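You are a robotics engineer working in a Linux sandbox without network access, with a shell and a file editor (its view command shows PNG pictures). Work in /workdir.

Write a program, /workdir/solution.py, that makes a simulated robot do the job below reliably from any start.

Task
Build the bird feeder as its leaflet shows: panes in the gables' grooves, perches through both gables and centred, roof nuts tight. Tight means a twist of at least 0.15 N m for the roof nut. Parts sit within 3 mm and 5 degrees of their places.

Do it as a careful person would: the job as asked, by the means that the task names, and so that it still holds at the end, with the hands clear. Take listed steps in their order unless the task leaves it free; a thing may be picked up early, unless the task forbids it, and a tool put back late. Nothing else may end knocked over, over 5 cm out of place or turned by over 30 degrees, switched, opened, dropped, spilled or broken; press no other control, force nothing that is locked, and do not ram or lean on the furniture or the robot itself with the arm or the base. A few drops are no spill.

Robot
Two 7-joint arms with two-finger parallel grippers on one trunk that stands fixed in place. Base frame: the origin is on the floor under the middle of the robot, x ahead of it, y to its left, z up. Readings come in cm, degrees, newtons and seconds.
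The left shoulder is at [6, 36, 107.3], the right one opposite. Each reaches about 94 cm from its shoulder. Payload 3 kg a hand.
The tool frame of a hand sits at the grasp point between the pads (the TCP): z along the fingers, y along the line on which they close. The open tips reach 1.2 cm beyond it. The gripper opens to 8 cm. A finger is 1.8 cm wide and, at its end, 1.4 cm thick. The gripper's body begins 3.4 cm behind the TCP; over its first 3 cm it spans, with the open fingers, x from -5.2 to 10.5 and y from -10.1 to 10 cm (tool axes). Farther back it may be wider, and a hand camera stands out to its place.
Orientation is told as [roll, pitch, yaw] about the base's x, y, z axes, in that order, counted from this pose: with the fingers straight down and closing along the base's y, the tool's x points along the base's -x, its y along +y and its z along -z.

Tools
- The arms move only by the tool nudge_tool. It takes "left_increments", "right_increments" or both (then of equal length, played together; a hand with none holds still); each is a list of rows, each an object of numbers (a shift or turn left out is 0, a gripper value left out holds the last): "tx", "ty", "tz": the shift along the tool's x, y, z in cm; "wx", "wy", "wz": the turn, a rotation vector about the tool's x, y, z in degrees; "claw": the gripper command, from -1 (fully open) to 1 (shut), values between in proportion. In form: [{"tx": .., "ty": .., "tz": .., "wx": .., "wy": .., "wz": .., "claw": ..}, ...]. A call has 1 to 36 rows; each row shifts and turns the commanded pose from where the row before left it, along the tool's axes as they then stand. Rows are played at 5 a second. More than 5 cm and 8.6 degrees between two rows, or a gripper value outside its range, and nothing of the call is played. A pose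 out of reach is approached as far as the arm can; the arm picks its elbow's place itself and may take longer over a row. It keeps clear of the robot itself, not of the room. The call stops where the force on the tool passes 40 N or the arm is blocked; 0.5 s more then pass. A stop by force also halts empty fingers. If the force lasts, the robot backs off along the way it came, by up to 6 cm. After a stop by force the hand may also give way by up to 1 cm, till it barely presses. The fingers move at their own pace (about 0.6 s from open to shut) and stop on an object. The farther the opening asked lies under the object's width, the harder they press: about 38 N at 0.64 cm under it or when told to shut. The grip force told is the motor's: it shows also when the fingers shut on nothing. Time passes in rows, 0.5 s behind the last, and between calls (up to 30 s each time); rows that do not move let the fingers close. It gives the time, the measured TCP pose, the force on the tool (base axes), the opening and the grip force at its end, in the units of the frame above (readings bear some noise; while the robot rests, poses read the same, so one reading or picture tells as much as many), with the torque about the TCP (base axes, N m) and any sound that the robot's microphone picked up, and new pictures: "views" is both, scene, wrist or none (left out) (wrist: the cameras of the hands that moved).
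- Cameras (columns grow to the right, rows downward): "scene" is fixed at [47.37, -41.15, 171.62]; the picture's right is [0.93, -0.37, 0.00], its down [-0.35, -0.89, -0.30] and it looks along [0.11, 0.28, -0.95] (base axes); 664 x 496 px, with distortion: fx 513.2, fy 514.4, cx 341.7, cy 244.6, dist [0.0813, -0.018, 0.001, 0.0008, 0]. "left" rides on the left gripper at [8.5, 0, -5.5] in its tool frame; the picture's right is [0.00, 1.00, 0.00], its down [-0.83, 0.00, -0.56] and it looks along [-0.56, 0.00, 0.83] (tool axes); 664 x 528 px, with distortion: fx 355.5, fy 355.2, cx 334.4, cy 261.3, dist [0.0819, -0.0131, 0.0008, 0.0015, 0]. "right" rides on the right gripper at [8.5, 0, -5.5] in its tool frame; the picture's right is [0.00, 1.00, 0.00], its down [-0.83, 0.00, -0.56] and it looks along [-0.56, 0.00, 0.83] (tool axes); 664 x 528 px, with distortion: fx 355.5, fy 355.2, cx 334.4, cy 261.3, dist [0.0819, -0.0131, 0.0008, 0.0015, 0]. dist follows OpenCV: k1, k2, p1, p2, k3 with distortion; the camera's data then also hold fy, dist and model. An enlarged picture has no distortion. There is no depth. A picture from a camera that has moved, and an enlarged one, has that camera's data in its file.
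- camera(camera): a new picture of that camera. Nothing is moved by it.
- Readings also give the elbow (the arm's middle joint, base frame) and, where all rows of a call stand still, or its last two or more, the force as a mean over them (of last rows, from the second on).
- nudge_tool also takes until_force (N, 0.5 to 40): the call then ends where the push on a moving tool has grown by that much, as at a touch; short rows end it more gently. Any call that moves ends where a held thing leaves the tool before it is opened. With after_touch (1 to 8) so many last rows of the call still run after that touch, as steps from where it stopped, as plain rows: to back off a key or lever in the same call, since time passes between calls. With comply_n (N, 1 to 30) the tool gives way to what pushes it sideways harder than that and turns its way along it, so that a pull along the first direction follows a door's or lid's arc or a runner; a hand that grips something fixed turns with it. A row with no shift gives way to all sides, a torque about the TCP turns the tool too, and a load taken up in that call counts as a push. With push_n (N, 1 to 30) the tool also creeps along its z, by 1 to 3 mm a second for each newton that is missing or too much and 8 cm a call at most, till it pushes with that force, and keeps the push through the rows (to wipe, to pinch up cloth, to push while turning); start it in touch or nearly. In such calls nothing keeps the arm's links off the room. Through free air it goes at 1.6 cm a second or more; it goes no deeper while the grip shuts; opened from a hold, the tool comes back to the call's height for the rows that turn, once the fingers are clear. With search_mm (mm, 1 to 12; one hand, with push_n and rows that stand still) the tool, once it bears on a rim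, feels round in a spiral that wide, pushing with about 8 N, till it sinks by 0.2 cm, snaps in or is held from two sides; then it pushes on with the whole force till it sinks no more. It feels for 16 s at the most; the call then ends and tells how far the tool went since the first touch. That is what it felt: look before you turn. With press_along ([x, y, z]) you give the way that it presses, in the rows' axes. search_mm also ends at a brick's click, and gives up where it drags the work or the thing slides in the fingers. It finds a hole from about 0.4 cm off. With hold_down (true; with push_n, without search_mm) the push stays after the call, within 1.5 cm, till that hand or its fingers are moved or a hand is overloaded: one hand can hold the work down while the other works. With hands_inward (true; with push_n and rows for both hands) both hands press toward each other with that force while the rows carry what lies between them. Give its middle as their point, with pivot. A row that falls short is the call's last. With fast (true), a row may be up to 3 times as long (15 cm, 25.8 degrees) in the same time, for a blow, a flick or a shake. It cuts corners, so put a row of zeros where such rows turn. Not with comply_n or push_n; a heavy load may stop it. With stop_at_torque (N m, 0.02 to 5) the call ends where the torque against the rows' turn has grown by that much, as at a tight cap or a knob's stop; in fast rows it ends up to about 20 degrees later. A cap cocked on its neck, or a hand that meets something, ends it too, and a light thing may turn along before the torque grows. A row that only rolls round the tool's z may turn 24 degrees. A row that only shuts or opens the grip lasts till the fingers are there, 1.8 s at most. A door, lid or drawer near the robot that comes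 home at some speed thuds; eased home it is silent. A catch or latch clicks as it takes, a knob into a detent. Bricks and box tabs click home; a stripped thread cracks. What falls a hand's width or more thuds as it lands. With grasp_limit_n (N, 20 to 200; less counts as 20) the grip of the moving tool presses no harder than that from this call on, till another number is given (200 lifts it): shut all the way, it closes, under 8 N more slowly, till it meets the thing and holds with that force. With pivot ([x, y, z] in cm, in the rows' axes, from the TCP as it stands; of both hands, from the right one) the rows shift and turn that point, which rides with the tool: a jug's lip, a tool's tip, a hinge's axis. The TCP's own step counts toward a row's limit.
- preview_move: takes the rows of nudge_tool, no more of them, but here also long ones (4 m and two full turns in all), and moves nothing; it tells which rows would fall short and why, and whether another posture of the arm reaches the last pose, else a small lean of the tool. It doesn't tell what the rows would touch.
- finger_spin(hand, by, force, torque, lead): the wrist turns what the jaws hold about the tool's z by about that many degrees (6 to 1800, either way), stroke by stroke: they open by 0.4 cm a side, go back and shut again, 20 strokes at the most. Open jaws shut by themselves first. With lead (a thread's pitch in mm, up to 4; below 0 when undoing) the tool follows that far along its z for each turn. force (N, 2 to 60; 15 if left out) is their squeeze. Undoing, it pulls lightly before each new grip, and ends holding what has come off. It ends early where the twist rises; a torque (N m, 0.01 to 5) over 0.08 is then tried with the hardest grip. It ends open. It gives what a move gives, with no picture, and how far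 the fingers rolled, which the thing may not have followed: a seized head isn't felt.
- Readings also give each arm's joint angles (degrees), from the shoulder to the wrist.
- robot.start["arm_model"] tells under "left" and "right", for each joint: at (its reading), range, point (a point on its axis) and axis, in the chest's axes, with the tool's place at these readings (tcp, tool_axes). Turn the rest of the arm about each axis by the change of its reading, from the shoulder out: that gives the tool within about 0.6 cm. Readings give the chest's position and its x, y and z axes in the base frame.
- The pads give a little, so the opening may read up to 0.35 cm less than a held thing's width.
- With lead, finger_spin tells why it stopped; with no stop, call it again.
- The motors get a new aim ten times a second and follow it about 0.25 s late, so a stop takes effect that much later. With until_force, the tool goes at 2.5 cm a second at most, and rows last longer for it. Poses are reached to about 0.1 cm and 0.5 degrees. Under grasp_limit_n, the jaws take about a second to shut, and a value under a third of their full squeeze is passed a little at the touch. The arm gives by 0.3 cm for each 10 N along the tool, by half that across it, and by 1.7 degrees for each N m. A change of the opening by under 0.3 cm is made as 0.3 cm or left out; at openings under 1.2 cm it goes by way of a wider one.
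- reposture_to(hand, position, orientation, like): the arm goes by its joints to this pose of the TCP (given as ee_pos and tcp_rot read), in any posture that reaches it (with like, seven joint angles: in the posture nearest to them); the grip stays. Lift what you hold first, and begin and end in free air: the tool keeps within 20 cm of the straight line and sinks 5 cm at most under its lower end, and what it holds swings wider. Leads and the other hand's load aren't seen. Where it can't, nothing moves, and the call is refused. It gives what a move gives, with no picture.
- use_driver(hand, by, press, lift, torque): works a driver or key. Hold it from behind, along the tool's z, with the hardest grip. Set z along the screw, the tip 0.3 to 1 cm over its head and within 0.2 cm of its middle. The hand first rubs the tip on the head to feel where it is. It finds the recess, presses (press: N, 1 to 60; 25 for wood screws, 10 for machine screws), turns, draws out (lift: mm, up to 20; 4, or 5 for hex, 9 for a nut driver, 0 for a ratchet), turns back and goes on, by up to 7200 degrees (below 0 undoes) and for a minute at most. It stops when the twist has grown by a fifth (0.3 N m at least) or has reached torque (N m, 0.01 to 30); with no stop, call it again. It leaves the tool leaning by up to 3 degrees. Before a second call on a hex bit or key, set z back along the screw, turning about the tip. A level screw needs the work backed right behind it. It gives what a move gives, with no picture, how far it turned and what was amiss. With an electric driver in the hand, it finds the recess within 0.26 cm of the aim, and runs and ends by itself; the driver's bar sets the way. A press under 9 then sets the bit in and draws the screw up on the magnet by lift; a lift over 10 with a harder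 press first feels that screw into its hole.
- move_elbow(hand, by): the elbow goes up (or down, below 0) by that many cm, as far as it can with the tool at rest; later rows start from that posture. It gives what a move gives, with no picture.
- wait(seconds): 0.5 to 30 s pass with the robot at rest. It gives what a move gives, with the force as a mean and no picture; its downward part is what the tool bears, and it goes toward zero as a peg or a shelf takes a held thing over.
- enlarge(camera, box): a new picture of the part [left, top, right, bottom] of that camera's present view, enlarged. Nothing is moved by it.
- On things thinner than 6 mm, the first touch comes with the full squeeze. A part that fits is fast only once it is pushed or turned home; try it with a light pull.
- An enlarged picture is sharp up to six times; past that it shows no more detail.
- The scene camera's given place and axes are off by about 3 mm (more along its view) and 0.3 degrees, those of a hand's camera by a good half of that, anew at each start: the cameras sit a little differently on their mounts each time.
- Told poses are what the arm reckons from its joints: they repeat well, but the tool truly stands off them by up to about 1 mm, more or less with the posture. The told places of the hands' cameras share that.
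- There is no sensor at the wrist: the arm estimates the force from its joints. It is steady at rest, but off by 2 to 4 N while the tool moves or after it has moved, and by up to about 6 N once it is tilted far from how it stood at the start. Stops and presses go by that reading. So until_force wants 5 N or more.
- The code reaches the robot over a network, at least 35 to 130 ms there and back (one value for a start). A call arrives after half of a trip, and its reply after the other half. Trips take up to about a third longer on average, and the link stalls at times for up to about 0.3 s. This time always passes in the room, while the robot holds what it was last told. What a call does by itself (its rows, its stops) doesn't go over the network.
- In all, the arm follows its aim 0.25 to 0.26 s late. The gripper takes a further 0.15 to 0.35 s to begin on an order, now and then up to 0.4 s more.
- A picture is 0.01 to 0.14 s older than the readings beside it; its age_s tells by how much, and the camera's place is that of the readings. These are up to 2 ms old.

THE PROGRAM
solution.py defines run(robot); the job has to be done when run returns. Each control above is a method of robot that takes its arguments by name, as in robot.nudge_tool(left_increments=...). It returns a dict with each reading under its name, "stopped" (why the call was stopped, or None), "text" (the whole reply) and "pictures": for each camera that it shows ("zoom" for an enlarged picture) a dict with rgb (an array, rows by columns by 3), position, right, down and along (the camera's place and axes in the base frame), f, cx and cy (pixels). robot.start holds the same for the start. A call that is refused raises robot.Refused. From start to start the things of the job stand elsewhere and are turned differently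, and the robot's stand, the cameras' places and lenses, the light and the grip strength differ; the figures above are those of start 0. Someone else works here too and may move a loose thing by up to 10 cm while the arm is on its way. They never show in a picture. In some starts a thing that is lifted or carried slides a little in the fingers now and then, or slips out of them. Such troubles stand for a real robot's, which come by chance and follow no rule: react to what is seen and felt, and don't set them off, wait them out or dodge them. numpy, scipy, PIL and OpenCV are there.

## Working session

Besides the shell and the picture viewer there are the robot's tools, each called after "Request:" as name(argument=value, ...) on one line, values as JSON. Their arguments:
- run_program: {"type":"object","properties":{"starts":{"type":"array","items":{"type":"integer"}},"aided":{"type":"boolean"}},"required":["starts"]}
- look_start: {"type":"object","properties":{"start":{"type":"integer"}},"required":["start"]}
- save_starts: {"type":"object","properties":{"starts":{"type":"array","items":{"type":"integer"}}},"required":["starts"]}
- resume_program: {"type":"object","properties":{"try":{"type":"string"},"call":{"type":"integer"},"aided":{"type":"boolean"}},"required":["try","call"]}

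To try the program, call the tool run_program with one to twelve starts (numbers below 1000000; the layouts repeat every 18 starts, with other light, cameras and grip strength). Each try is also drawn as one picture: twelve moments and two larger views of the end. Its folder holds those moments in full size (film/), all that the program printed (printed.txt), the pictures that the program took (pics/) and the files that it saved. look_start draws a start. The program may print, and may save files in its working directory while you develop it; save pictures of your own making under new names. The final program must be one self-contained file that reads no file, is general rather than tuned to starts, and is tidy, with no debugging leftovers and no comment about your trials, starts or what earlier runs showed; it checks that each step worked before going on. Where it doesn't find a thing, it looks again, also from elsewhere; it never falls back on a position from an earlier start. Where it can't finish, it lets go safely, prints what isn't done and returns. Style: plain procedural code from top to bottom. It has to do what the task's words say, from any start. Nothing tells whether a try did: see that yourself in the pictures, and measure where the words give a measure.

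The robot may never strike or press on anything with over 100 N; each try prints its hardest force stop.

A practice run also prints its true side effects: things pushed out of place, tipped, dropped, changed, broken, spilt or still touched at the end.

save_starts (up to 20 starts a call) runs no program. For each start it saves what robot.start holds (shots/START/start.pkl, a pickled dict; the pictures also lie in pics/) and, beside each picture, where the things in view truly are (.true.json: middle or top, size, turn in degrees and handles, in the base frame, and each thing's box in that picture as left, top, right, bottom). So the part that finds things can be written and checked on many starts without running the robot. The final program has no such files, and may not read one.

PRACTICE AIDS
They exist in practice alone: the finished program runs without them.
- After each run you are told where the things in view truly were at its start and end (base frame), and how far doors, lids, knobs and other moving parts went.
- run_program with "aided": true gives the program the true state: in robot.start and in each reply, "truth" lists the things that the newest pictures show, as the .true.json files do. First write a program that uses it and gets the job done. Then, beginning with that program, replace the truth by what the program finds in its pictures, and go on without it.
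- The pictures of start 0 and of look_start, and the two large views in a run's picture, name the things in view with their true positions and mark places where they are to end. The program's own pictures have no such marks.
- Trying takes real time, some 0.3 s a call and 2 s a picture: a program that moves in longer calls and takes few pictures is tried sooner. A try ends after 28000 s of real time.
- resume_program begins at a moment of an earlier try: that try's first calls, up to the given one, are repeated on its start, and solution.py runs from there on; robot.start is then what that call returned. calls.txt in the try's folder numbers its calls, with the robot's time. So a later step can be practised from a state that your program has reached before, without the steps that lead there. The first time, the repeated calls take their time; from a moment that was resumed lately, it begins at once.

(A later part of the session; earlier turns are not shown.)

```bash
cd /workdir && head -c 28000 p/40_job.py
```

```text
# ---------------------------------------------------------------- the parts, their grips and their seats

TRIES = 9
SLACK = 1.6             # how much wider than a part the jaws come to it
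TIGHT = 0.15            # N m
PITCH, STROKE = 0.1, 110
BAR_TOP = 15.6
THREAD_START, THREAD_LENGTH = 0.36, 1.35    # below a rod's tip: where a nut takes, and where the shank begins
ON_TABLE = (0.4, 0.4, 0.06, 0.1, 0.1, 2.5)
IN_HAND = (0.3, 0.04, 0.3, 0.3, 3, 0.3)


def grips(width, places, leans=(0,), yaws=(0,)):
    """Grips as (the tool's pose in the part's frame, cost, width), from (x, z, cost), leans and yaws."""
    return [(frame((x, 0, z), (0, 0, yaw)) @ frame(turn=(0, lean, 0)) @ DOWN, cost + abs(lean) / 5, width)
            for x, z, cost in places for lean in leans for yaw in yaws]


def pinches(axis, width, xs, zs):
    """Places where a part may be pinched from any side, as (the axis along which the jaws shut, width, point)."""
    return [(axis, width, (x, 0, z)) for x in sorted({*xs, *np.negative(xs)}) for z in zs]


def seats(places, yaws=(0, 180)):
    return [[frame(place, (0, 0, yaw)) for yaw in yaws] for place in places]


# entry: how far before its seat a part first meets the feeder; short: how far before it the hand lets go;
# sinks: how much lower it comes to rest; grips: those with which it can be brought to its seat
PARTS = {
    'floor': {'grips': grips(0.6, [(ROD_X, 14.3, 0)], (0, -15, 15), (90, 270)) + grips(0.6, [(ROD_X, 14.3, 1)], (0, -15, 15), (0, 180)),
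              'pinches': []},
    'ramp': {'entry': ROD_TOP - 2, 'short': 6.8, 'grips': grips(3.4, [(-1.45, 1.4, 0), (-1.45, 1.65, 1)]),
             'pinches': pinches(1, 3.4, (0, 2.5, 4, 5.2), [0.6]) + pinches(2, 2, (0, 2.5, 5.2), [1]), 'seats': seats([(0, 0, 2)])},
    'fence': {'entry': 1.2, 'short': 0, 'grips': grips(0.6, [(0, 3.8, 0), (0, 2.8, -1)]),
              'pinches': pinches(2, 3.15, (0, 1.2, 2.4, 3.6, 4.6), [1.64]) + pinches(1, 0.6, (0, 2.4, 4.6), (0.9, 1.64, 2.4)),
              'seats': seats([(0, 4.6, 0.8), (0, -4.6, 0.8)])},
    'gable': {'entry': 1.1, 'short': 0,
              'grips': [grip for s, yaw in ((1, 0), (-1, 180)) for grip in
                        grips(1.2, [(-3.9 * s, 9.2, 0)], (0, -10, -20, -30, -40, -50), (yaw,))
                        + grips(1.2, [(3.9 * s, 9.2, 1)], (0, 10, 20, 30, 40, 50), (yaw,))],
              'pinches': pinches(2, 3.4, [6.45], [2.9]) + pinches(1, 1.2, [6.2], [2.9]) + pinches(1, 1.2, [4], (6.5, 9))
              + pinches(1, 1.2, (0, 2.5), (1.2, 10)),
              'seats': seats([(6.8, 0, 0.9)], (90,)) + seats([(-6.8, 0, 0.9)], (-90,))},
    'pane': {'entry': 7.6, 'short': 0, 'grips': grips(0.3, [(0, 6.4, 0)], (0, -10, 10, 20)),
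             'pinches': pinches(2, 7, (0, 0.9, 1.8, 2.7, 3.6, 4.5, 5.5), [3.5]) + pinches(1, 0.3, (0, 2.8, 5.6), (0.9, 3.5, 6.1)),
             'seats': seats([(0, 2.6, 4.38), (0, -2.6, 4.38)])},
    'perch': {'entry': 16.9, 'short': 2.6, 'sinks': 0.08, 'grips': grips(0.9, [(8.3, 0, 0), (8.3, 0.82, 1)], yaws=(0, 180)),
              'pinches': pinches(1, 0.9, (0, 2, 4, 6, 8.3), [0]),
              'seats': [[frame((0, 6.4 * s, 3.78), (-roll * s, 0, 0)) @ HALF_TURN for roll in (4, 8, 14)] for s in (1, -1)]},
    'roof': {'entry': 3.8, 'short': 0, 'grips': grips(1.8, [(0, 5.3, 0)]),
             'pinches': pinches(1, 1.8, (0, 3, 6, 8.5), [4.6]), 'seats': seats([(0, 0, 9.6)])},
    'bar': {'entry': ROD_TOP - 14.8, 'short': 0, 'grips': grips(1.6, [(0, 1.38, 0)]),
            'pinches': pinches(1, 1.6, (0, 3, 4.7), [0.4]) + pinches(2, 0.8, (3, 4.7), [0.4]) + pinches(0, 2.8, [0], [2.4]),
            'seats': seats([(0, 0, 14.8)])},
    'nut': {'entry': 0, 'short': 0, 'sinks': ROD_TOP - BAR_TOP, 'grips': grips(2.2, [(0, 1.9, 0)]),
            'pinches': pinches(1, 2.2, [0], [1.25]), 'seats': seats([(ROD_X, 0, ROD_TOP), (-ROD_X, 0, ROD_TOP)], (STROKE / 2,))},
}
STEPS = ['ramp', 'fence 1', 'fence 2', 'gable 1', 'gable 2', 'pane 1', 'pane 2', 'perch 1', 'perch 2', 'roof', 'bar',
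         'nut 1', 'nut 2']
LAST_CHECKS = ['nut 1', 'perch 1', 'perch 2']      # tightening the other nut may have disturbed these
SMALL = ['bar', 'nut 1', 'nut 2']


def part_of(name):
    return PARTS[kind_of(name)]


def feeder():
    return ['floor'] + list(riders('floor'))


def finished_feeder(site):
    """The poses of all parts of a feeder that stands at this site."""
    places = {f'{kind} {i}': seat[0] for kind, part in PARTS.items() for i, seat in enumerate(part.get('seats', ()), 7)}
    return {'floor 7': site, **{name: site @ seat for name, seat in places.items()}}


# ---------------------------------------------------------------- finding

def first_places():
    """The parts that come in the rack and on the rest, each with its holder and its pose there."""
    places = {name: ('rack', frame((x, 0, 0.68 if 'gable' in name else 0.6), (0, 0, 90))) for name, x in RACK_SLOTS.items()}
    return {**places, 'perch 1': ('rest', frame((0, 2.1, 1.61))), 'perch 2': ('rest', frame((0, -2.1, 1.61)))}


def riders(holder):
    """The parts that stand in or on a thing, with their poses in its frame."""
    stored = {name: place for name, (other, place) in STORED.items() if other == holder}
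    return {**SEATED, **stored} if holder == 'floor' else stored


def groups():
    """What is to be seen on the table: each group maps names to poses in a frame on the table top."""
    names = ['rack', 'rest', 'floor'] + sorted(STEPS, key=lambda name: name != 'roof')
    away = list(SEATED) + list(STORED) + [name for name, _ in HELD.values()]
    return [{name: frame((0, 0, 0.45 * (kind_of(name) == 'perch'))), **riders(name)} for name in names if name not in away]


def overview(places):
    """Pictures of the table from high above, one for each (hand, x, y)."""
    pictures = []
    for hand, x, y in places:
        if abs(reading(OTHER[hand], 'ee_pos')[1] - y) < 38:
            park(OTHER[hand])
        travel(hand, frame((x, y, 114), (0, 12, 0)) @ DOWN, opening=8, exactly=False)
        raise_elbow(hand)
        pictures.append(dict(with_colours(snapshot(hand)), place=(hand, x, y)))
        if (hand, x, y) in BEFORE:
            pictures[-1]['changed'] = changes(pictures[-1], BEFORE[hand, x, y])
    return pictures


def try_pose(group, pose, pictures):
    """Fits a group near a pose; gives the share of its edges that was found and the poses of all things."""
    start = {**WORLD, **{name: pose @ place for name, place in group.items()}}
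    poses, found, _ = fit(pictures, [(list(group), frame(pose[:3, 3]), (0.5, 0.5, 0.03, 0.05, 0.05, 3))], start)
    return np.mean(sorted(found.values())[-6:]), poses


def still_there(group, pictures):
    """Whether the pictures show a group where it was last seen; its poses are brought up to date."""
    name = next(iter(group))
    if name not in WORLD or name in LOST:
        return False
    share, poses = try_pose(group, at_rest(name, WORLD[name]) @ inv(group[name]), pictures)
    if share > 0.52:
        WORLD.update(poses)
    return share > 0.52


def back_in_holder(name, pictures):
    """Whether a part that slipped from the fingers stands somewhere along its own slot again."""
    holder, place = first_places()[name]
    tries = [fit(pictures, [([name], pose, (0.6, 0.05, 0.05, 0.5, 0.3, 0.5))], {**WORLD, name: pose})
             for pose in WORLD[holder] @ place @ frame(np.outer(np.arange(-4, 4.1), (1, 0, 0)))]
    poses, found, _ = max(tries, key=lambda result: result[1][name])
    if found[name] > 0.6:
        WORLD[name] = poses[name]
        STORED[name] = holder, inv(WORLD[holder]) @ poses[name]
    return found[name] > 0.6


def close_views(name, pose):
    """Pictures of a part's surroundings from its left, from the front and from its right."""
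    middle, pictures = middle_of(name, pose)[:3, 3], []
    around = middle + block(-1, 1, -1, 1, -0.3, 0.3) * (2 + np.ptp(shape_of(name)['corners'], axis=0).max() / 2)
    for bearing in (100, 180, 260):
        view = viewpoint((*middle[:2], max(middle[2], TABLE + 2)), bearing, 60, 33)
        hand = nearest_hand(view[None])
        park(OTHER[hand])
        travel(hand, within_reach(hand, view), opening=8, exactly=False)
        pictures.append(with_colours(snapshot(hand, around)))
    return pictures


def find_tumbled(name, pictures, guesses):
    """Looks for a part that may lie any way up, and then at the likeliest place from close by."""
    places = changed_places(name, pictures)
    if name in LOST:
        below = frame((*LOST[name][:2], TABLE + 4))[:3, 3] + RANDOM.normal(size=(len(places) // 2 + 50, 3)) * 2.5
        places = np.vstack([places, below])
    guesses = guesses + (improved(name, pictures, any_way_up(name, places)) if len(places) else [])
    pose, share = best_fit(name, pictures, guesses) if guesses else (None, 0)
    if share < 0.4:
        return None
    views, centre = close_views(name, pose), frame(shape_of(name)['middle'])
    near = middle_of(name, pose)[:3, 3] + RANDOM.normal(size=(500, 3)) * 0.7
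    pose, _ = best_fit(name, views, [pose] + improved(name, views, any_way_up(name, near)))
    pose, share = best_fit(name, views, pose @ centre @ frame(turn=180 * np.eye(4, 3, -1)) @ inv(centre))
    return {**WORLD, name: at_rest(name, pose)} if share > 0.6 else None


def find(group, pictures):
    """Looks for a group all over the table and notes its poses; tells whether it was found."""
    last = {name: WORLD.pop(name) for name in group if name in WORLD}
    name, results = next(iter(group)), []
    if name in first_places() and back_in_holder(name, pictures):
        return True
    for colour, pose in likely_poses(group, pictures):
        pose = pose @ HALF_TURN if name == 'floor' and pose[0, 0] < 0 else pose
        if colour > 0.25 and all(apart(pose, other)[0] > 1.5 for other in WORLD.values()):
            share, poses = try_pose(group, pose, pictures)
            results += [(share * (0.5 + colour), poses)] * int(share > 0.6)
    result = max(results, key=lambda entry: entry[0])[1] if results else None
    if BEFORE and len(group) == 1 and kind_of(name) in PARTS:
        result = find_tumbled(name, pictures, [poses[name] for _, poses in results] + list(last.values()))
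    WORLD.update(result or last)
    return result is not None


OVERVIEWS = [[('left', 60, 8), ('right', 60, -36)], [('right', 64, -16)], [('left', 52, -4), ('right', 66, -46)]]


def survey():
    """Checks that everything lies where it was last seen, and looks for what does not."""
    missing, seen = [group for group in groups() if not HELD or 'floor' in group], []
    for places in OVERVIEWS:
        if missing:
            pictures = overview(places)
            seen += pictures
            if 'top' not in STATE:
                map_table(pictures)
            missing = [group for group in missing if not still_there(group, pictures)]
            missing = [group for group in missing if not find(group, pictures)]
            missing = [group for group in missing if list(group) not in (['rack'], ['rest'])]
    if missing:
        raise Trouble('not found: ' + ', '.join(next(iter(group)) for group in missing))
    if not HELD:
        LOST.clear()
        BEFORE.clear()
        BEFORE.update({picture['place']: picture for picture in seen})
        map_clutter(seen)


def refine(hand, names):
    """Corrects the pose of a group of things from a new picture; tells whether it is still there."""
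    poses, found, _ = fit([snapshot(hand, corners_of(names), (0.02, 0.04))], [(names, frame(WORLD[names[0]][:3, 3]), ON_TABLE)])
    if max(found.values()) > 0.5:
        WORLD.update(poses)
    return max(found.values()) > 0.5


def calibrate(hand):
    """Finds how the hand's camera sits on its mount by looking at the floor with the wrist turned four ways."""
    park(OTHER[hand])
    centre, pictures = WORLD['floor'][:3, 3], []
    bearing = posture(hand, raised(WORLD['floor'], 20) @ DOWN)[1]
    for twist, aside in ((85, 3), (-5, -3), (-95, 3), (-185, -3)):
        pose = frame(centre + (0, 0, 20.5), (0, 0, bearing + SIDE[hand] * twist)) @ frame((-2, aside, 0)) @ DOWN
        travel(hand, within_reach(hand, pose), opening=8)
        pictures.append(dict(snapshot(hand, corners_of(['floor'])), station=hand))
    poses, found, offsets = fit(pictures, [(feeder(), WORLD['floor'], (0.5, 0.5, 0.04, 0.08, 0.08, 3))],
                                reaches=(0.7, 0.5, 0.35, 0.25, 0.18, 0.12, 0.08, 0.08))
    if found['floor'] < 0.6:
        raise Trouble('the floor is not where it was put')
    WORLD.update(poses)
    MOUNT[hand] = offsets[hand]


# ---------------------------------------------------------------- planning

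def turns_of(name):
    """The turns about the vertical that leave a thing as it is."""
    return frame(turn=np.outer({'gable': [0], 'nut': range(0, 360, 20)}.get(kind_of(name), [0, 180]), (0, 0, 1)))


def can_be_had(name, options, most=np.inf):
    """Those ways to take a part that a hand reaches and has room for, cheapest first; only one of each family.

    A way has the tool's pose in the part's frame when it comes ('take') and once the jaws are shut ('grip').
    """
    poses = WORLD[name] @ np.array([option['take'] for option in options] + [frame()])
    points = obstacles()
    points = points[np.linalg.norm(points - WORLD[name][:3, 3], axis=1) < 30]
    costs = {hand: strain(hand, poses) + np.abs(poses[:, 1, 3] - 36 * SIDE[hand]) / 40 for hand in HANDS}
    cheapest = np.minimum(*costs.values())[:-1] + [option['cost'] for option in options]
    ways, families = [], set()
    for i in np.argsort(cheapest)[:np.isfinite(cheapest).sum()]:
        option, family = options[i], options[i].get('family', i)
        if family not in families and len(families) < most and over_table(poses[i], option['opening']):
            room = clearance(poses[i], option['opening'], points, 12 * option['up'])
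            if room > 0.12:
                families.add(family)
                ways += [dict(option, hand=hand, cost=option['cost'] + cost[i] + 6 * max(0.7 - room, 0))
                         for hand, cost in costs.items() if cost[i] < np.inf]
    return sorted(ways, key=lambda way: way['cost'])


def upward(pose):
    """The steepest way in which the jaws can leave a pose without moving across their gap."""
    return unit((0, 0, 1) - pose[2, 1] * pose[:3, 1])


def usual_ways(name):
    """Ways to take a part with one of its own grips. At the edge of reach the jaws may come a little tilted."""
    tilts = (0,) if kind_of(name) in ('floor', 'nut') else (0, -2.5, 2.5, -5, 5) + (-7.5, 7.5) * (name not in STORED)
    return can_be_had(name, [{'take': turn @ frame(turn=(tilt, 0, 0)) @ grip, 'grip': grip, 'cost': cost + 2 * abs(tilt),
                              'width': width, 'opening': width + SLACK + 2 * abs(np.radians(tilt)) * grip[2, 3],
                              'up': upward(WORLD[name] @ turn @ grip)}
                             for grip, cost, width in part_of(name)['grips'] for turn in turns_of(name) for tilt in tilts
                             if (WORLD[name] @ turn @ grip)[2, 2] < -0.4])


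def around(axis, point, step):
    """Poses of the tool at a point that shut along an axis, from all sides and with the camera either way."""
    jaws = frame(point, [(0, 0, 90), (0, 0, 0), (90, 0, 0)][axis])
    return [jaws @ frame(turn=(0, angle, 0)) @ turn for angle in range(0, 360, step) for turn in (frame(), HALF_TURN)]


def other_ways(name):
    """Ways to pinch a part however it lies. Jaws that come askew turn it as they shut."""
    options, spins = [], turns_of(name)[:9] if kind_of(name) == 'nut' else [frame()]
    skews = [(0, 0)] + [(tilt, 0) for tilt in (-8, 8, -16, 16, -24, 24)] + [(0, yaw) for yaw in (-25, 25, -50, 50)]
    depths = [(frame((0, 0, reach - 1.2)), 2 * (1.2 - reach)) for reach in (1.2, 0.6, 0.36, 0.22, 0.1)]
    for (axis, width, point), (s, spin), (tilt, yaw) in itertools.product(part_of(name)['pinches'], enumerate(spins), skews):
        skew, slant = frame(turn=(tilt, 0, yaw)), np.radians(abs(tilt + yaw))
        opening = width * (1 / np.cos(slant) if yaw or width < 2 else 1) + 1.8 * np.tan(slant) * (yaw != 0 or width < 2) + 1.2
        for side, jaws in enumerate(around(axis, point, 15)) if opening < 8.3 else ():
            pose = WORLD[name] @ spin @ jaws @ skew
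            if pose[2, 2] < -0.45 and abs(pose[2, 1]) < 0.65:
                cost = abs(point[0]) / 5 + (abs(tilt) + abs(yaw) / 2) / 4 + 8 * (1 + pose[2, 2])
                options += [{'take': spin @ jaws @ skew @ depth, 'grip': jaws @ depth, 'cost': cost + shallow, 'width': width,
                             'opening': min(opening, 8), 'up': upward(pose), 'family': (axis, s, side), 'pinch': True}
                            for depth, shallow in depths]
    return can_be_had(name, options, 24)


def plan(name, ways, goals, approach=(0, 0, 12), short=0):
    """The best of the ways to take a thing for bringing it to one of the goal poses, or None if there is none."""
    options, points, rooms, best = [], obstacles([name]), {}, {'cost': np.inf}
    for way in ways:
        ends = shifted(np.array(goals), short * unit(np.array(approach))) @ way['grip']
        costs = strain(way['hand'], ends) + strain(way['hand'], shifted(ends, approach) if approach[2] < 1 else ends)
        options += [dict(way, cost=way['cost'] + costs[j], goal=j, end=ends[j])
                    for j in np.nonzero((costs < np.inf) & over_table(ends, way['width'] + SLACK))[0]]
    for option in sorted(options, key=lambda option: option['cost']):
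        if option['cost'] < best['cost']:
            key = option['end'].tobytes()
            rooms[key] = rooms.get(key) or clearance(option['end'], min(option['width'] + SLACK, 8), points, approach)
            option['cost'] += 6 * max(0.7 - rooms[key], 0) if rooms[key] > 0.12 else np.inf
            best = min(best, option, key=lambda option: option['cost'])
    return best if best['cost'] < np.inf else None


def room_map(points):
    """For each cell of the table the distance to the nearest of the points, seen from above."""
    free = np.ones(GRID.shape[:2], np.uint8)
    cells = np.clip(np.rint((points[:, :2] - GRID[0, 0, :2]) / CELL).astype(int), 0, np.array(free.shape) - 1)
    free[tuple(cells.T)] = 0
    return cv2.distanceTransform(cv2.erode(free, np.ones((2, 2))), cv2.DIST_L2, 5) * CELL


def least(room, poses, points):
    """The least value of a map of the table under the points, for each of many poses."""
    return lookup(room, ((carry(poses, points)[..., :2] - GRID[0, 0, :2]) / CELL)[..., ::-1]).min(axis=-1)


def patch(x0, x1, y0, y1, z=0.0):
    return np.array([(x, y, z) for x in np.linspace(x0, x1, int(x1 - x0) + 2) for y in np.linspace(y0, y1, int(y1 - y0) + 2)])


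def in_the_way(name, sites):
    return least(room_map(carry(WORLD[name], shape_of(name)['cloud'])), sites, patch(-8.5, 8.5, -5.7, 5.7)) < 1.2


def choose_site():
    """Where to build: pointing at the robot, so that the perches go in from the front, and in both arms' reach."""
    cells = GRID[::2, ::2][STATE['rim'][::2, ::2] > 8]
    sites = np.concatenate([frame(cells, (0, 0, yaw)) for yaw in (0, -8, 8, -16, 16)])
    sites = sites[least(STATE['rim'], sites, patch(-8.5, 8.5, -5.7, 5.7)) > 1.2]
    points = obstacles(['floor', 'ramp'] + SMALL)
    fixed = room_map(points)
    room = np.minimum(least(fixed, sites, patch(-9.5, 9.5, -7.5, 7.5)), least(fixed, sites, patch(-28, -9, -8, 8)) + 2)
    tall = room_map(points[points[:, 2] > TABLE + 7.7])
    room = np.minimum(room, least(tall, sites, patch(-3.5, 3.5, -15, 15)) + 0.5)
    cost = np.where(room > 0.7, np.maximum(4 - room, 0) ** 2, np.inf) + np.abs(np.degrees(sites[:, 1, 0])) / 6
    for hand in HANDS:
        for place in ((6.8, 3.9 * SIDE[hand], 10), (0, -4.6 * SIDE[hand], 5), (4.4, 0, 18)):
            cost += np.maximum(posture(hand, sites @ frame(place) @ DOWN)[0] - 67.5, 0) ** 2
    for name in SMALL + ['ramp']:
        cost[in_the_way(name, sites)] += (6 if name == 'ramp' else 1) if usual_ways(name) or other_ways(name) else np.inf
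    if not np.isfinite(cost).any():
        raise Trouble('there is no room to build')
    return sites[np.argmin(cost)]


def fit_for_later(name, pose, site):
    """Whether a small part that lies at this pose is out of the way and can be taken once the feeder stands."""
    local = carry(inv(site) @ pose, shape_of(name)['cloud'])
    if pose[2, 2] < 0.9 or np.any((np.abs(local[:, 1]) < 9) & (local[:, 0] < 11) & ((local[:, 0] > -11) | (local[:, 2] > 2.2))):
        return False
    later = {other: place for other, place in WORLD.items() if other in SMALL + ['rack', 'rest'] and other != name}
    points = obstacles(poses={**later, **finished_feeder(site)})
    grip, _, width = part_of(name)['grips'][0]
    return any(min(strain(hand, take) for hand in HANDS) < 4 and clearance(take, width + SLACK, points) > 0.9
               for take in pose @ turns_of(name) @ grip)


def free_spots(name, site):
    """Free places for a small part outside the floor's site, the roomiest near by first."""
    cells = GRID[::2, ::2][STATE['rim'][::2, ::2] > 1.5]
    yaws = (0,) if kind_of(name) == 'nut' else (0, 45, 90, 135)
    spots = np.concatenate([frame(cells, (0, 0, yaw)) for yaw in yaws])
    size = np.abs(shape_of(name)['corners']).max(axis=0)
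    points = np.vstack([obstacles([name]), carry(site, patch(-9.5, 9.5, -7.5, 7.5))])
    room = np.minimum(least(room_map(points), spots, patch(-size[0], size[0], -size[1], size[1])),
                      least(STATE['rim'], spots, patch(-size[0], size[0], -size[1], size[1])))
    cost = np.maximum(3.5 - room, 0) ** 2 + np.linalg.norm(spots[:, :3, 3] - site[:3, 3], axis=1) / 12
    return spots[[i for i in np.argsort(cost) if room[i] > 1.0]]


# ---------------------------------------------------------------- taking and putting down

def holding(hand):
    return GAPS[hand][0] < reading(hand, 'finger_gap') < GAPS[hand][1]


def shut_on(hand, width, pinch=False):
    """Shuts the jaws; tells whether they hold something of about that width."""
    set_opening(hand, 0)
    GAPS[hand] = (max(width - 0.25 - 0.7 * pinch, 0.43 * width), width + 0.25 + 0.9 * pinch)
    return holding(hand)


def expect_held(hand):
    if not holding(hand):
        raise Trouble(f'the {kind_of(HELD[hand][0])} is not in the hand')


def take(name, choice):
    """Looks at the thing from close above, grips it and lifts it a little."""
    hand, up = choice['hand'], choice['up']
    park(OTHER[hand])
    travel(hand, within_reach(hand, shifted(WORLD[name] @ choice['take'], 7 * up)), opening=choice['opening'])
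    if not refine(hand, feeder() if name == 'floor' else [name]):
        raise Trouble(f'the {kind_of(name)} is not where it was')
    goal = WORLD[name] @ choice['take']
    if not (glide(hand, shifted(goal, 2.4 * up)) or play(hand, [shifted(goal, d * up) for d in np.linspace(2.2, 0, 10)], until_force=9)):
        settle(hand, goal, 0.4 * up, 0.08)
    elif apart(tool(hand), goal)[0] > 0.3:
        glide(hand, within_reach(hand, shifted(goal, 7 * up)))
        raise Trouble(f'the hand met something on its way to the {kind_of(name)}')
    shut_on(hand, choice['width'], 'pinch' in choice)
    HELD[hand], STATE['taken from'] = (name, inv(choice['grip'])), WORLD[name]
    STORED.pop(name, None)
    expect_held(hand)
    glide(hand, within_reach(hand, shifted(tool(hand), 3 * up)), 0.6)
    expect_held(hand)


def let_go(hand, slack=SLACK):
    set_opening(hand, min(reading(hand, 'finger_gap') + 0.1 + slack, 8))
    HELD.pop(hand, None)


def finish_errand():
    """Does with the held thing what it was taken for."""
    while HELD:
        action, hand, goal = STATE['errand']
        park(OTHER[hand])
        action(hand, goal)


def put_down(hand, pose):
    """Sets what the hand holds down on the table and withdraws."""
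    name, grip = HELD[hand]
    goal = pose @ inv(grip)
    travel(hand, raised(goal, 2))
    play(hand, list(frame(np.outer(np.arange(1.8, -0.15, -0.15), (0, 0, 1))) @ goal), until_force=7)
    let_go(hand)
    WORLD[name] = pose
    glide(hand, within_reach(hand, raised(goal, 7)))
    if pose[2, 2] < 0.99 or not refine(hand, [name]):
        LOST[name] = middle_of(name, pose)[:3, 3]
        raise Trouble(f'the {kind_of(name)} does not stand where it was put')


def move_aside(name, site, for_good):
    """Stands a small part out of the way, if possible for good: until its own step. Tells whether it did.

    A nut that has tumbled is let go at a slant from which it falls upright, or first laid on its side.
    """
    ways, pitches = usual_ways(name) + other_ways(name), [0]
    if kind_of(name) == 'nut' and WORLD[name][2, 2] < 0.9:
        pitches = [15, -15] if WORLD[name][2, 2] > -0.5 else [90, -90, 105, -105]
    spots = free_spots(name, site) if ways else []
    for lasting in (True, False)[name == 'ramp':2 - for_good]:
        tried = []
        for spot in spots:
            if len(tried) < 150 and all(max(apart(spot, other)) > 1.9 for other in tried):
                tried.append(spot)
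                goals = [spot @ turn @ frame(turn=(0, pitch, 0)) for turn in turns_of(name) for pitch in pitches]
                goals = [raised(goal, -lowest(name, goal)) for goal in goals]
                choice = (not lasting or fit_for_later(name, spot, site)) and plan(name, ways, goals)
                if choice:
                    STATE['errand'] = put_down, choice['hand'], goals[choice['goal']]
                    take(name, choice)
                    finish_errand()
                    return True
    return False


def set_up_floor():
    """Clears the building site and stands the floor on it."""
    site = choose_site()
    for name in SMALL + ['ramp']:
        if in_the_way(name, site) and not move_aside(name, site, False):
            raise Trouble(f'there is no place for the {kind_of(name)}')
    choice = plan('floor', usual_ways('floor'), [site, site @ HALF_TURN])
    if not choice:
        raise Trouble('the floor is out of reach')
    if apart(WORLD['floor'], site)[0] > 1.5 or abs(wrap(2 * yaw_of(inv(site) @ WORLD['floor']))) > 10:
        STATE['errand'] = put_down, choice['hand'], site @ HALF_TURN if choice['goal'] else site
        take('floor', choice)
        finish_errand()
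    if WORLD['floor'][0, 0] < 0:
        WORLD['floor'] = WORLD['floor'] @ HALF_TURN


# ---------------------------------------------------------------- assembling

def side_view(hand, names, steep=False):
    """A picture of the things by a hand that stands off to its own side of the feeder."""
    points = corners_of(names)
    bearing, elevation, distance = (120, 55, 48) if steep else (95, 30, 42)
    pose = viewpoint((points.min(axis=0) + points.max(axis=0)) / 2, SIDE[hand] * bearing, elevation, distance)
    if apart(tool(hand), pose)[0] > 4:
        travel(hand, pose, opening=8, exactly=False)
    return snapshot(hand, points)


def measure(hand):
    """Measures the held part and the feeder against each other."""
    name = HELD[hand][0]
    pictures = [snapshot(hand, corners_of([name] + feeder()), (0.02, 0.04))]
    for steep in (True, False) if kind_of(name) in ('perch', 'roof') else (False,):
        pictures.append(side_view(OTHER[hand], [name] + feeder(), steep))
    poses, found, _ = fit(pictures, [([name], tool(hand), IN_HAND), (feeder(), WORLD['floor'], ON_TABLE)])
    if min(found[name], found['floor']) < 0.45:
        raise Trouble(f'the {kind_of(name)} and the feeder are not where they should be')
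    WORLD.update(poses)
    HELD[hand] = name, inv(tool(hand)) @ poses[name]


def way_out(name):
    """The direction in which a part leaves its seat."""
    return -WORLD['floor'][:3, 0] if kind_of(name) == 'perch' else np.array([0, 0, 1.0])


def before_seat(hand, seat, distance):
    """The tool's pose that holds its part at this distance before the seat."""
    name, grip = HELD[hand]
    return shifted(WORLD['floor'] @ seat, distance * way_ou
```

```bash
cd /workdir && tail -c +27800 p/40_job.py
```

```text
efore_seat(hand, seat, distance):
    """The tool's pose that holds its part at this distance before the seat."""
    name, grip = HELD[hand]
    return shifted(WORLD['floor'] @ seat, distance * way_out(name)) @ inv(grip)


def line_up(hand, seat):
    name = HELD[hand][0]
    hover = part_of(name)['entry'] + 0.7
    travel(hand, before_seat(hand, seat, hover + 0.5))
    for _ in range(3):
        measure(hand)
        distance, angle = apart(tool(hand), before_seat(hand, seat, hover + 0.5))
        if distance < 0.3 and angle < 1.5:
            break
        settle(hand, before_seat(hand, seat, hover + 0.5), 0.4 * way_out(name))
    settle(hand, before_seat(hand, seat, hover - 0.3), 0.4 * way_out(name))


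def slide_home(hand, seat):
    """Slides the part in until it bears; gives the distance that is left."""
    name = HELD[hand][0]
    entry, short = part_of(name)['entry'], part_of(name)['short']
    step = entry - THREAD_LENGTH if kind_of(name) in ('ramp', 'roof', 'bar') else np.inf
    left, end, poses = entry + 0.4, short or -0.25, []
    while left > end:
        circle = np.zeros(3)
        if abs(left - step) < 0.16:     # small circles ease the holes over the step below the rods' threads
            left, angle = left - 0.006, 0.7 * len(poses)
            circle = (0.09 + 0.03 * np.sin(angle / 2.5)) * np.array([np.cos(angle), np.sin(angle), 0])
        else:
            left -= 0.14 if left > entry - 1.4 or left < end + 0.9 else 0.45
        poses.append(shifted(before_seat(hand, seat, max(left, end)), circle))
    play(hand, poses, until_force=8)
    return (tool(hand)[:3, 3] - before_seat(hand, seat, short)[:3, 3]) @ way_out(name)


def off_seat(name):
    """How far a part lies off its seat, in the seat's axes, as both hands' cameras see it from the sides."""
    pictures = [side_view(hand, feeder()) for hand in sorted(HANDS, key=lambda h: reading(h, 'ee_pos')[2])]
    others = [other for other in feeder() if other != name]
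    WORLD.update(fit(pictures, [(feeder(), WORLD['floor'], (0.5, 0.5, 0.06, 0.1, 0.1, 6))])[0])
    spread = (0.6, 0.05, 0.05, 0.1, 0.3, 0.3) if kind_of(name) == 'perch' else (0.15, 0.05, 0.3, 1, 1, 0.5)
    poses, found, _ = fit(pictures, [([name], WORLD[name], spread), (others, WORLD['floor'], np.divide(ON_TABLE, 4))])
    if min(found[name], found['floor']) < 0.35:
        raise Trouble(f'the {kind_of(name)} is not seen in its seat')
    return inv(poses['floor'] @ SEATED[name]) @ poses[name]


def centre_perch(name, sticks_out):
    """Takes a perch that lies in both gables by its near end and slides it to the middle."""
    out = way_out(name)
    goal = WORLD['floor'] @ frame(SEATED[name][:3, 3] - (9.4, 0, 0), (0, -48, 0)) @ DOWN @ HALF_TURN
    start, hand = shifted(goal, sticks_out * out), nearest_hand(goal[None])
    park(OTHER[hand])
    travel(hand, shifted(start, 5 * out), opening=0.9 + SLACK)
    glide(hand, start, 0.8, until_force=9)
    if shut_on(hand, 0.9):
        glide(hand, shifted(tool(hand), -sticks_out * out), 0.3, until_force=12)
    let_go(hand)
    glide(hand, shifted(goal, 6 * out))


def roll(hand, angle, step=22, **options):
    """Turns the hand about its fingers, clockwise as seen from above; tells whether it was stopped."""
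    count = int(abs(angle) / step) + 1
    rows = [{'wz': float(angle / count)}] * count
    return bool(call('nudge_tool', **{f'{hand}_increments': rows}, **options)['stopped'])


def grip_anew(hand, pose):
    """Opens the fingers a little, turns back to the pose and shuts them on the nut again."""
    HELD.pop(hand, None)
    set_opening(hand, 3)
    roll(hand, wrap(lean_and_yaw(tool(hand))[1] - lean_and_yaw(pose)[1]))
    play(hand, [pose] * 2)
    if not shut_on(hand, 2.2):
        raise Trouble('the nut is not on its rod')


def upright(pose):
    return frame(pose[:3, 3], (0, 0, lean_and_yaw(pose)[1])) @ DOWN


def screw_on(hand, seat):
    """Runs the nut down most of its thread in strokes that keep the fingers off the hanger's loop."""
    play(hand, [before_seat(hand, seat, -depth) for depth in np.arange(0.28, 0.56, 0.04)], until_force=5)
    top = upright(before_seat(hand, seat, -THREAD_START))
    for stroke in range(19):
        if stroke:
            grip_anew(hand, raised(top, -PITCH * stroke * STROKE / 360))
        roll(hand, STROKE, stop_at_torque=0.45)


def dragged(hand, name):
    """Whether the nut in the fingers has taken the feeder round with it."""
    poses, _, _ = fit([snapshot(hand, corners_of(feeder()), (0.02, 0.04))], [(feeder(), WORLD[name], (0.1, 0.1, 0.04, 0.1, 0.1, 10))])
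    turned = yaw_of(inv(WORLD['floor']) @ poses['floor']) < -4
    if turned:
        WORLD.update(poses)
    return turned


def tighten(name):
    """Turns a nut until trial twists keep meeting the tight torque, or it drags the feeder, which takes more."""
    grip, _, width = PARTS['nut']['grips'][0]
    hand = nearest_hand(WORLD[name] @ grip @ frame(turn=[(0, 0, 0), (0, 0, STROKE)]))
    park(OTHER[hand])
    travel(hand, raised(WORLD[name] @ grip, 5), opening=width + SLACK)
    if not refine(hand, feeder()):
        raise Trouble('the feeder is not where it was')
    pose, met, tight = upright(WORLD[name] @ grip), [], False
    if glide(hand, pose, 0.8, until_force=9):
        raise Trouble('the hand met something on its way to the nut')
    while not tight and len(met) < 20:
        grip_anew(hand, pose)
        met.append(roll(hand, 10, 8, stop_at_torque=TIGHT + 0.02))
        tight = dragged(hand, name)
        for _ in range(1 if met[-1] else 6):
            if not tight:
                roll(hand, 16, 9, stop_at_torque=0.45)
                tight = dragged(hand, name)
        tight = tight or sum(met[-5:]) > 3
    let_go(hand)
    glide(hand, raised(tool(hand), 5), 1.5)
    if not tight:
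        raise Trouble('the nut does not get tight')


def insert(hand, seat):
    """Brings the held part into its seat and lets go of it."""
    name = HELD[hand][0]
    part = part_of(name)
    for _ in range(4):
        line_up(hand, seat)
        left = slide_home(hand, seat)
        expect_held(hand)
        if left < 0.17:
            break
        glide(hand, before_seat(hand, seat, part['entry'] + 1.2), 0.8)
    else:
        raise Trouble(f'the {kind_of(name)} does not go in')
    if kind_of(name) == 'nut':
        screw_on(hand, seat)
    let_go(hand)
    SEATED[name] = raised(seat, -part.get('sinks', 0))
    WORLD[name] = WORLD['floor'] @ SEATED[name]
    if kind_of(name) == 'perch':
        glide(hand, shifted(tool(hand), 3 * way_out(name)), 0.8)
        centre_perch(name, part['short'])
    else:
        glide(hand, within_reach(hand, raised(tool(hand), max(TABLE + 21 - reading(hand, 'ee_pos')[2], 4))), 1.5)


def plan_seat(name, ways):
    """The best of the ways to take a part for one of its free seats, with that seat; or None."""
    part = part_of(name)
    free = [seat for variants in part['seats'] for seat in variants
            if all(apart(seat, other)[0] > 2 or kind_of(taken) != kind_of(name) for taken, other in SEATED.items())]
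    choice = plan(name, ways, [WORLD['floor'] @ seat for seat in free], way_out(name) * max(part['entry'], 12), part['short'])
    return choice and dict(choice, seat=free[choice['goal']])


def next_grip(giver):
    """How the other hand is to take the held part over: with a grip for its seat, or else by one of its ends."""
    name, held = HELD[giver][0], inv(HELD[giver][1])
    fingers, body = carry(held, hand_points(reading(giver, 'finger_gap'), 1)), shape_of(name)['cloud']

    def possible(options):
        ways = []
        for turn, grip, cost, width in options:
            pose, opening = turn @ grip, width + SLACK
            if abs(pose[:3, 2] @ held[:3, 2]) < 0.65 and clearance(pose, opening, body, -8 * pose[:3, 2]) > 0.3:
                room = clearance(pose, opening, fingers, -12 * pose[:3, 2])
                ways += [{'hand': OTHER[giver], 'take': pose, 'grip': grip, 'width': width, 'cost': cost + 4 * (3 - room)}] * int(room > 1.5)
        return ways

    ends = [(frame(), jaws, abs(point[2] - shape_of(name)['middle'][2]), width) for axis, width, point in part_of(name)['pinches']
            for jaws in around(axis, point, 90) if axis == 1 and jaws[0, 2] * point[0] < -4]
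    choice = plan_seat(name, possible([(turn, *grip) for grip in part_of(name)['grips'] for turn in turns_of(name)]))
    choice = choice or min(possible(ends), key=lambda way: way['cost'], default=None)
    if not choice:
        raise Trouble(f'the {kind_of(name)} cannot be handed over')
    return choice


def meeting(giver, take):
    """The pose of a part, low over a free stretch of the table, at which both hands are at ease with it."""
    name = HELD[giver][0]
    tools = {giver: inv(HELD[giver][1]), OTHER[giver]: take}
    between = Rotation.align_vectors([(0, 1, 0)], [tools['right'][:3, 2] - tools['left'][:3, 2]])[0].as_rotvec(degrees=True)
    turns = np.array([frame(turn=(roll, 0, yaw)) @ frame(turn=(0, pitch, 0)) for roll in (0, -15, 15) for yaw in (0, -25, 25)
                      for pitch in range(0, 360, 15)]) @ frame(turn=between) @ frame(-shape_of(name)['middle'])
    cells = GRID[::6, ::6][STATE['rim'][::6, ::6] > 9]
    poses = (frame(cells + (0, 0, 24))[:, None] @ turns).reshape(-1, 4, 4)
    points = obstacles([name])
    cost = np.repeat(np.maximum(12 - least(room_map(points[points[:, 2] > TABLE + 3.5]), frame(cells), np.zeros((1, 3))), 0), len(turns)) / 2
    for hand, grip in tools.items():
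        fingers = (poses @ grip)[:, :3, 2]
        cost += strain(hand, poses @ grip) + strain(hand, poses @ grip @ frame((0, 0, -12)))
        cost += 20 * np.maximum(fingers[:, 2] + 0.7, 0) + 20 * np.maximum(fingers[:, 0], 0)
    pose = poses[np.argmin(cost)]
    stands = [(hand, pose @ grip @ frame((0, 0, -back))) for hand, grip in tools.items() for back in (0, 6, 12)]
    return raised(pose, 2 + max(height_needed(hand, [stand]) - stand[2, 3] for hand, stand in stands))


def look_at_held(hand):
    """Finds how a part that was pinched hangs in the fingers; gives by how much that differs from the thought."""
    name, thought = HELD[hand]
    pictures = [with_colours(snapshot(h, corners_of([name]) + RANDOM.normal(size=(len(corners_of([name])), 3)))) for h in HANDS]
    guesses = tool(hand) @ frame(*RANDOM.normal(size=(2, 3000, 3)) * np.array([[(0.5, 0.2, 0.4)], [(8, 20, 6)]])) @ thought
    WORLD.pop(name)
    WORLD[name], share = best_fit(name, pictures, [tool(hand) @ thought] + improved(name, pictures, guesses))
    if share < 0.5:
        raise Trouble(f'the {kind_of(name)} is not seen in the hand')
    HELD[hand] = name, inv(tool(hand)) @ WORLD[name]
    return apart(inv(thought), inv(HELD[hand][1]))


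def hand_over(giver, _):
    """Passes the held part to the other hand in the air."""
    name, taker, choice = HELD[giver][0], OTHER[giver], next_grip(giver)
    travel(giver, meeting(giver, choice['take']) @ inv(HELD[giver][1]))
    travel(taker, WORLD[name] @ choice['take'] @ frame((0, 0, -12)), opening=choice['width'] + SLACK)
    expect_held(giver)
    distance, angle = look_at_held(giver)
    if distance > 0.7 or angle > 8:
        raise Trouble(f'the {kind_of(name)} hangs askew in the fingers')
    goal = WORLD[name] @ choice['take']
    stopped = glide(taker, goal @ frame((0, 0, -3.5))) or glide(taker, goal, 0.5, until_force=9)
    if stopped or apart(tool(taker), goal)[0] > 0.35 or not shut_on(taker, choice['width']):
        set_opening(taker, choice['width'] + SLACK)
        glide(taker, goal @ frame((0, 0, -12)))
        raise Trouble(f'the {taker} hand did not get hold of the {kind_of(name)}')
    let_go(giver)
    HELD[taker] = name, inv(choice['grip'])
    STATE['errand'] = (insert, taker, choice['seat']) if 'seat' in choice else (hand_over, taker, None)
    glide(giver, tool(giver) @ frame((0, 0, -12)))
    expect_held(taker)


def fetch(name):
    """Takes a part and brings it to a free seat; one that lies badly is first set up or passed between the hands."""
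    choice = plan_seat(name, usual_ways(name))
    if choice:
        STATE['errand'] = insert, choice['hand'], choice['seat']
    elif name in SMALL + ['ramp'] and move_aside(name, WORLD['floor'], False):
        raise Trouble(f'the {kind_of(name)} had to be moved first')
    else:
        choice = next(iter(other_ways(name)), None)
        if not choice or kind_of(name) == 'nut':
            raise Trouble(f'the {kind_of(name)} cannot be taken from where it lies')
        STATE['errand'] = hand_over, choice['hand'], None
    take(name, choice)
    finish_errand()


def check_seat(name):
    """Looks whether a part sits in its place; a perch that does not is centred, another part is to be taken out."""
    offset = off_seat(name)
    distance, angle = apart(frame(), offset)
    if distance < (0.17 if kind_of(name) == 'perch' else 0.25) and (angle < 4 or kind_of(name) in ('perch', 'nut')):
        return
    if kind_of(name) == 'perch':
        centre_perch(name, offset[0, 3])
    elif kind_of(name) != 'nut':
        STORED[name] = 'floor', SEATED.pop(name) @ offset
    raise Trouble(f'the {kind_of(name)} is {distance * 10:.0f} mm and {angle:.0f} degrees off its place')


def install(name):
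    if name not in SEATED:
        for small in SMALL if 'ramp' in SEATED else ():
            if small not in feeder() + [name] and not fit_for_later(small, WORLD[small], WORLD['floor']):
                move_aside(small, WORLD['floor'], True)
        fetch(name)
    if kind_of(name) == 'nut':
        tighten(name)
    check_seat(name)


def recover():
    """Opens the hands that hold nothing, or nothing any more."""
    for hand in HANDS:
        if hand in HELD and not holding(hand):
            name = HELD.pop(hand)[0]
            LOST[name], WORLD[name] = middle_of(name, WORLD[name])[:3, 3], STATE['taken from']
        if hand not in HELD and reading(hand, 'finger_gap') < 7:
            set_opening(hand, min(reading(hand, 'finger_gap') + 1.2, 8))


def do(step, *arguments):
    """Does a step after a look over the table; after trouble it looks again and tries once more."""
    for tries_left in range(TRIES - 1, -1, -1):
        try:
            survey()
            finish_errand()
            return step(*arguments)
        except (Trouble, STATE['robot'].Refused) as trouble:
            print(f'{trouble}' + '; trying again' * bool(tries_left))
            recover()
    raise Trouble('giving up')


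def calibrate_both():
    for hand in HANDS:
        calibrate(hand)


def withdraw():
    """Puts down what is still in a hand, in its holder or on a free spot, and takes both hands away."""
    for hand, (name, _) in list(HELD.items()):
        try:
            if name in first_places():
                holder, place = first_places()[name]
                spots = [WORLD[holder] @ place]
            else:
                spots = free_spots(name, WORLD['floor'])[:200]
            poses = [spot @ turn for spot in spots for turn in (frame(), HALF_TURN)]
            put_down(hand, min(poses, key=lambda pose: strain(hand, pose @ inv(HELD[hand][1]))))
        except (Trouble, STATE['robot'].Refused) as trouble:
            print(trouble)
    for hand in HANDS:
        park(hand)


def assemble(steps):
    for index, name in enumerate(steps):
        try:
            do(install, name)
        except Trouble:
            return steps[index:]
    return []


def run(robot):
    STATE.update(robot=robot, reading=dict(robot.start))
    STATE['clutter'] = np.array([(x, y, 91) for x in range(46, 92, 2) for y in range(-70, 30, 2)])
    STORED.update(first_places())
    try:
        do(set_up_floor)
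        do(calibrate_both)
        left_over = assemble(STEPS + LAST_CHECKS)
    except Trouble:
        left_over = STEPS
    withdraw()
    print('Not done: ' + ', '.join(left_over) if left_over else 'The feeder is built.')
```

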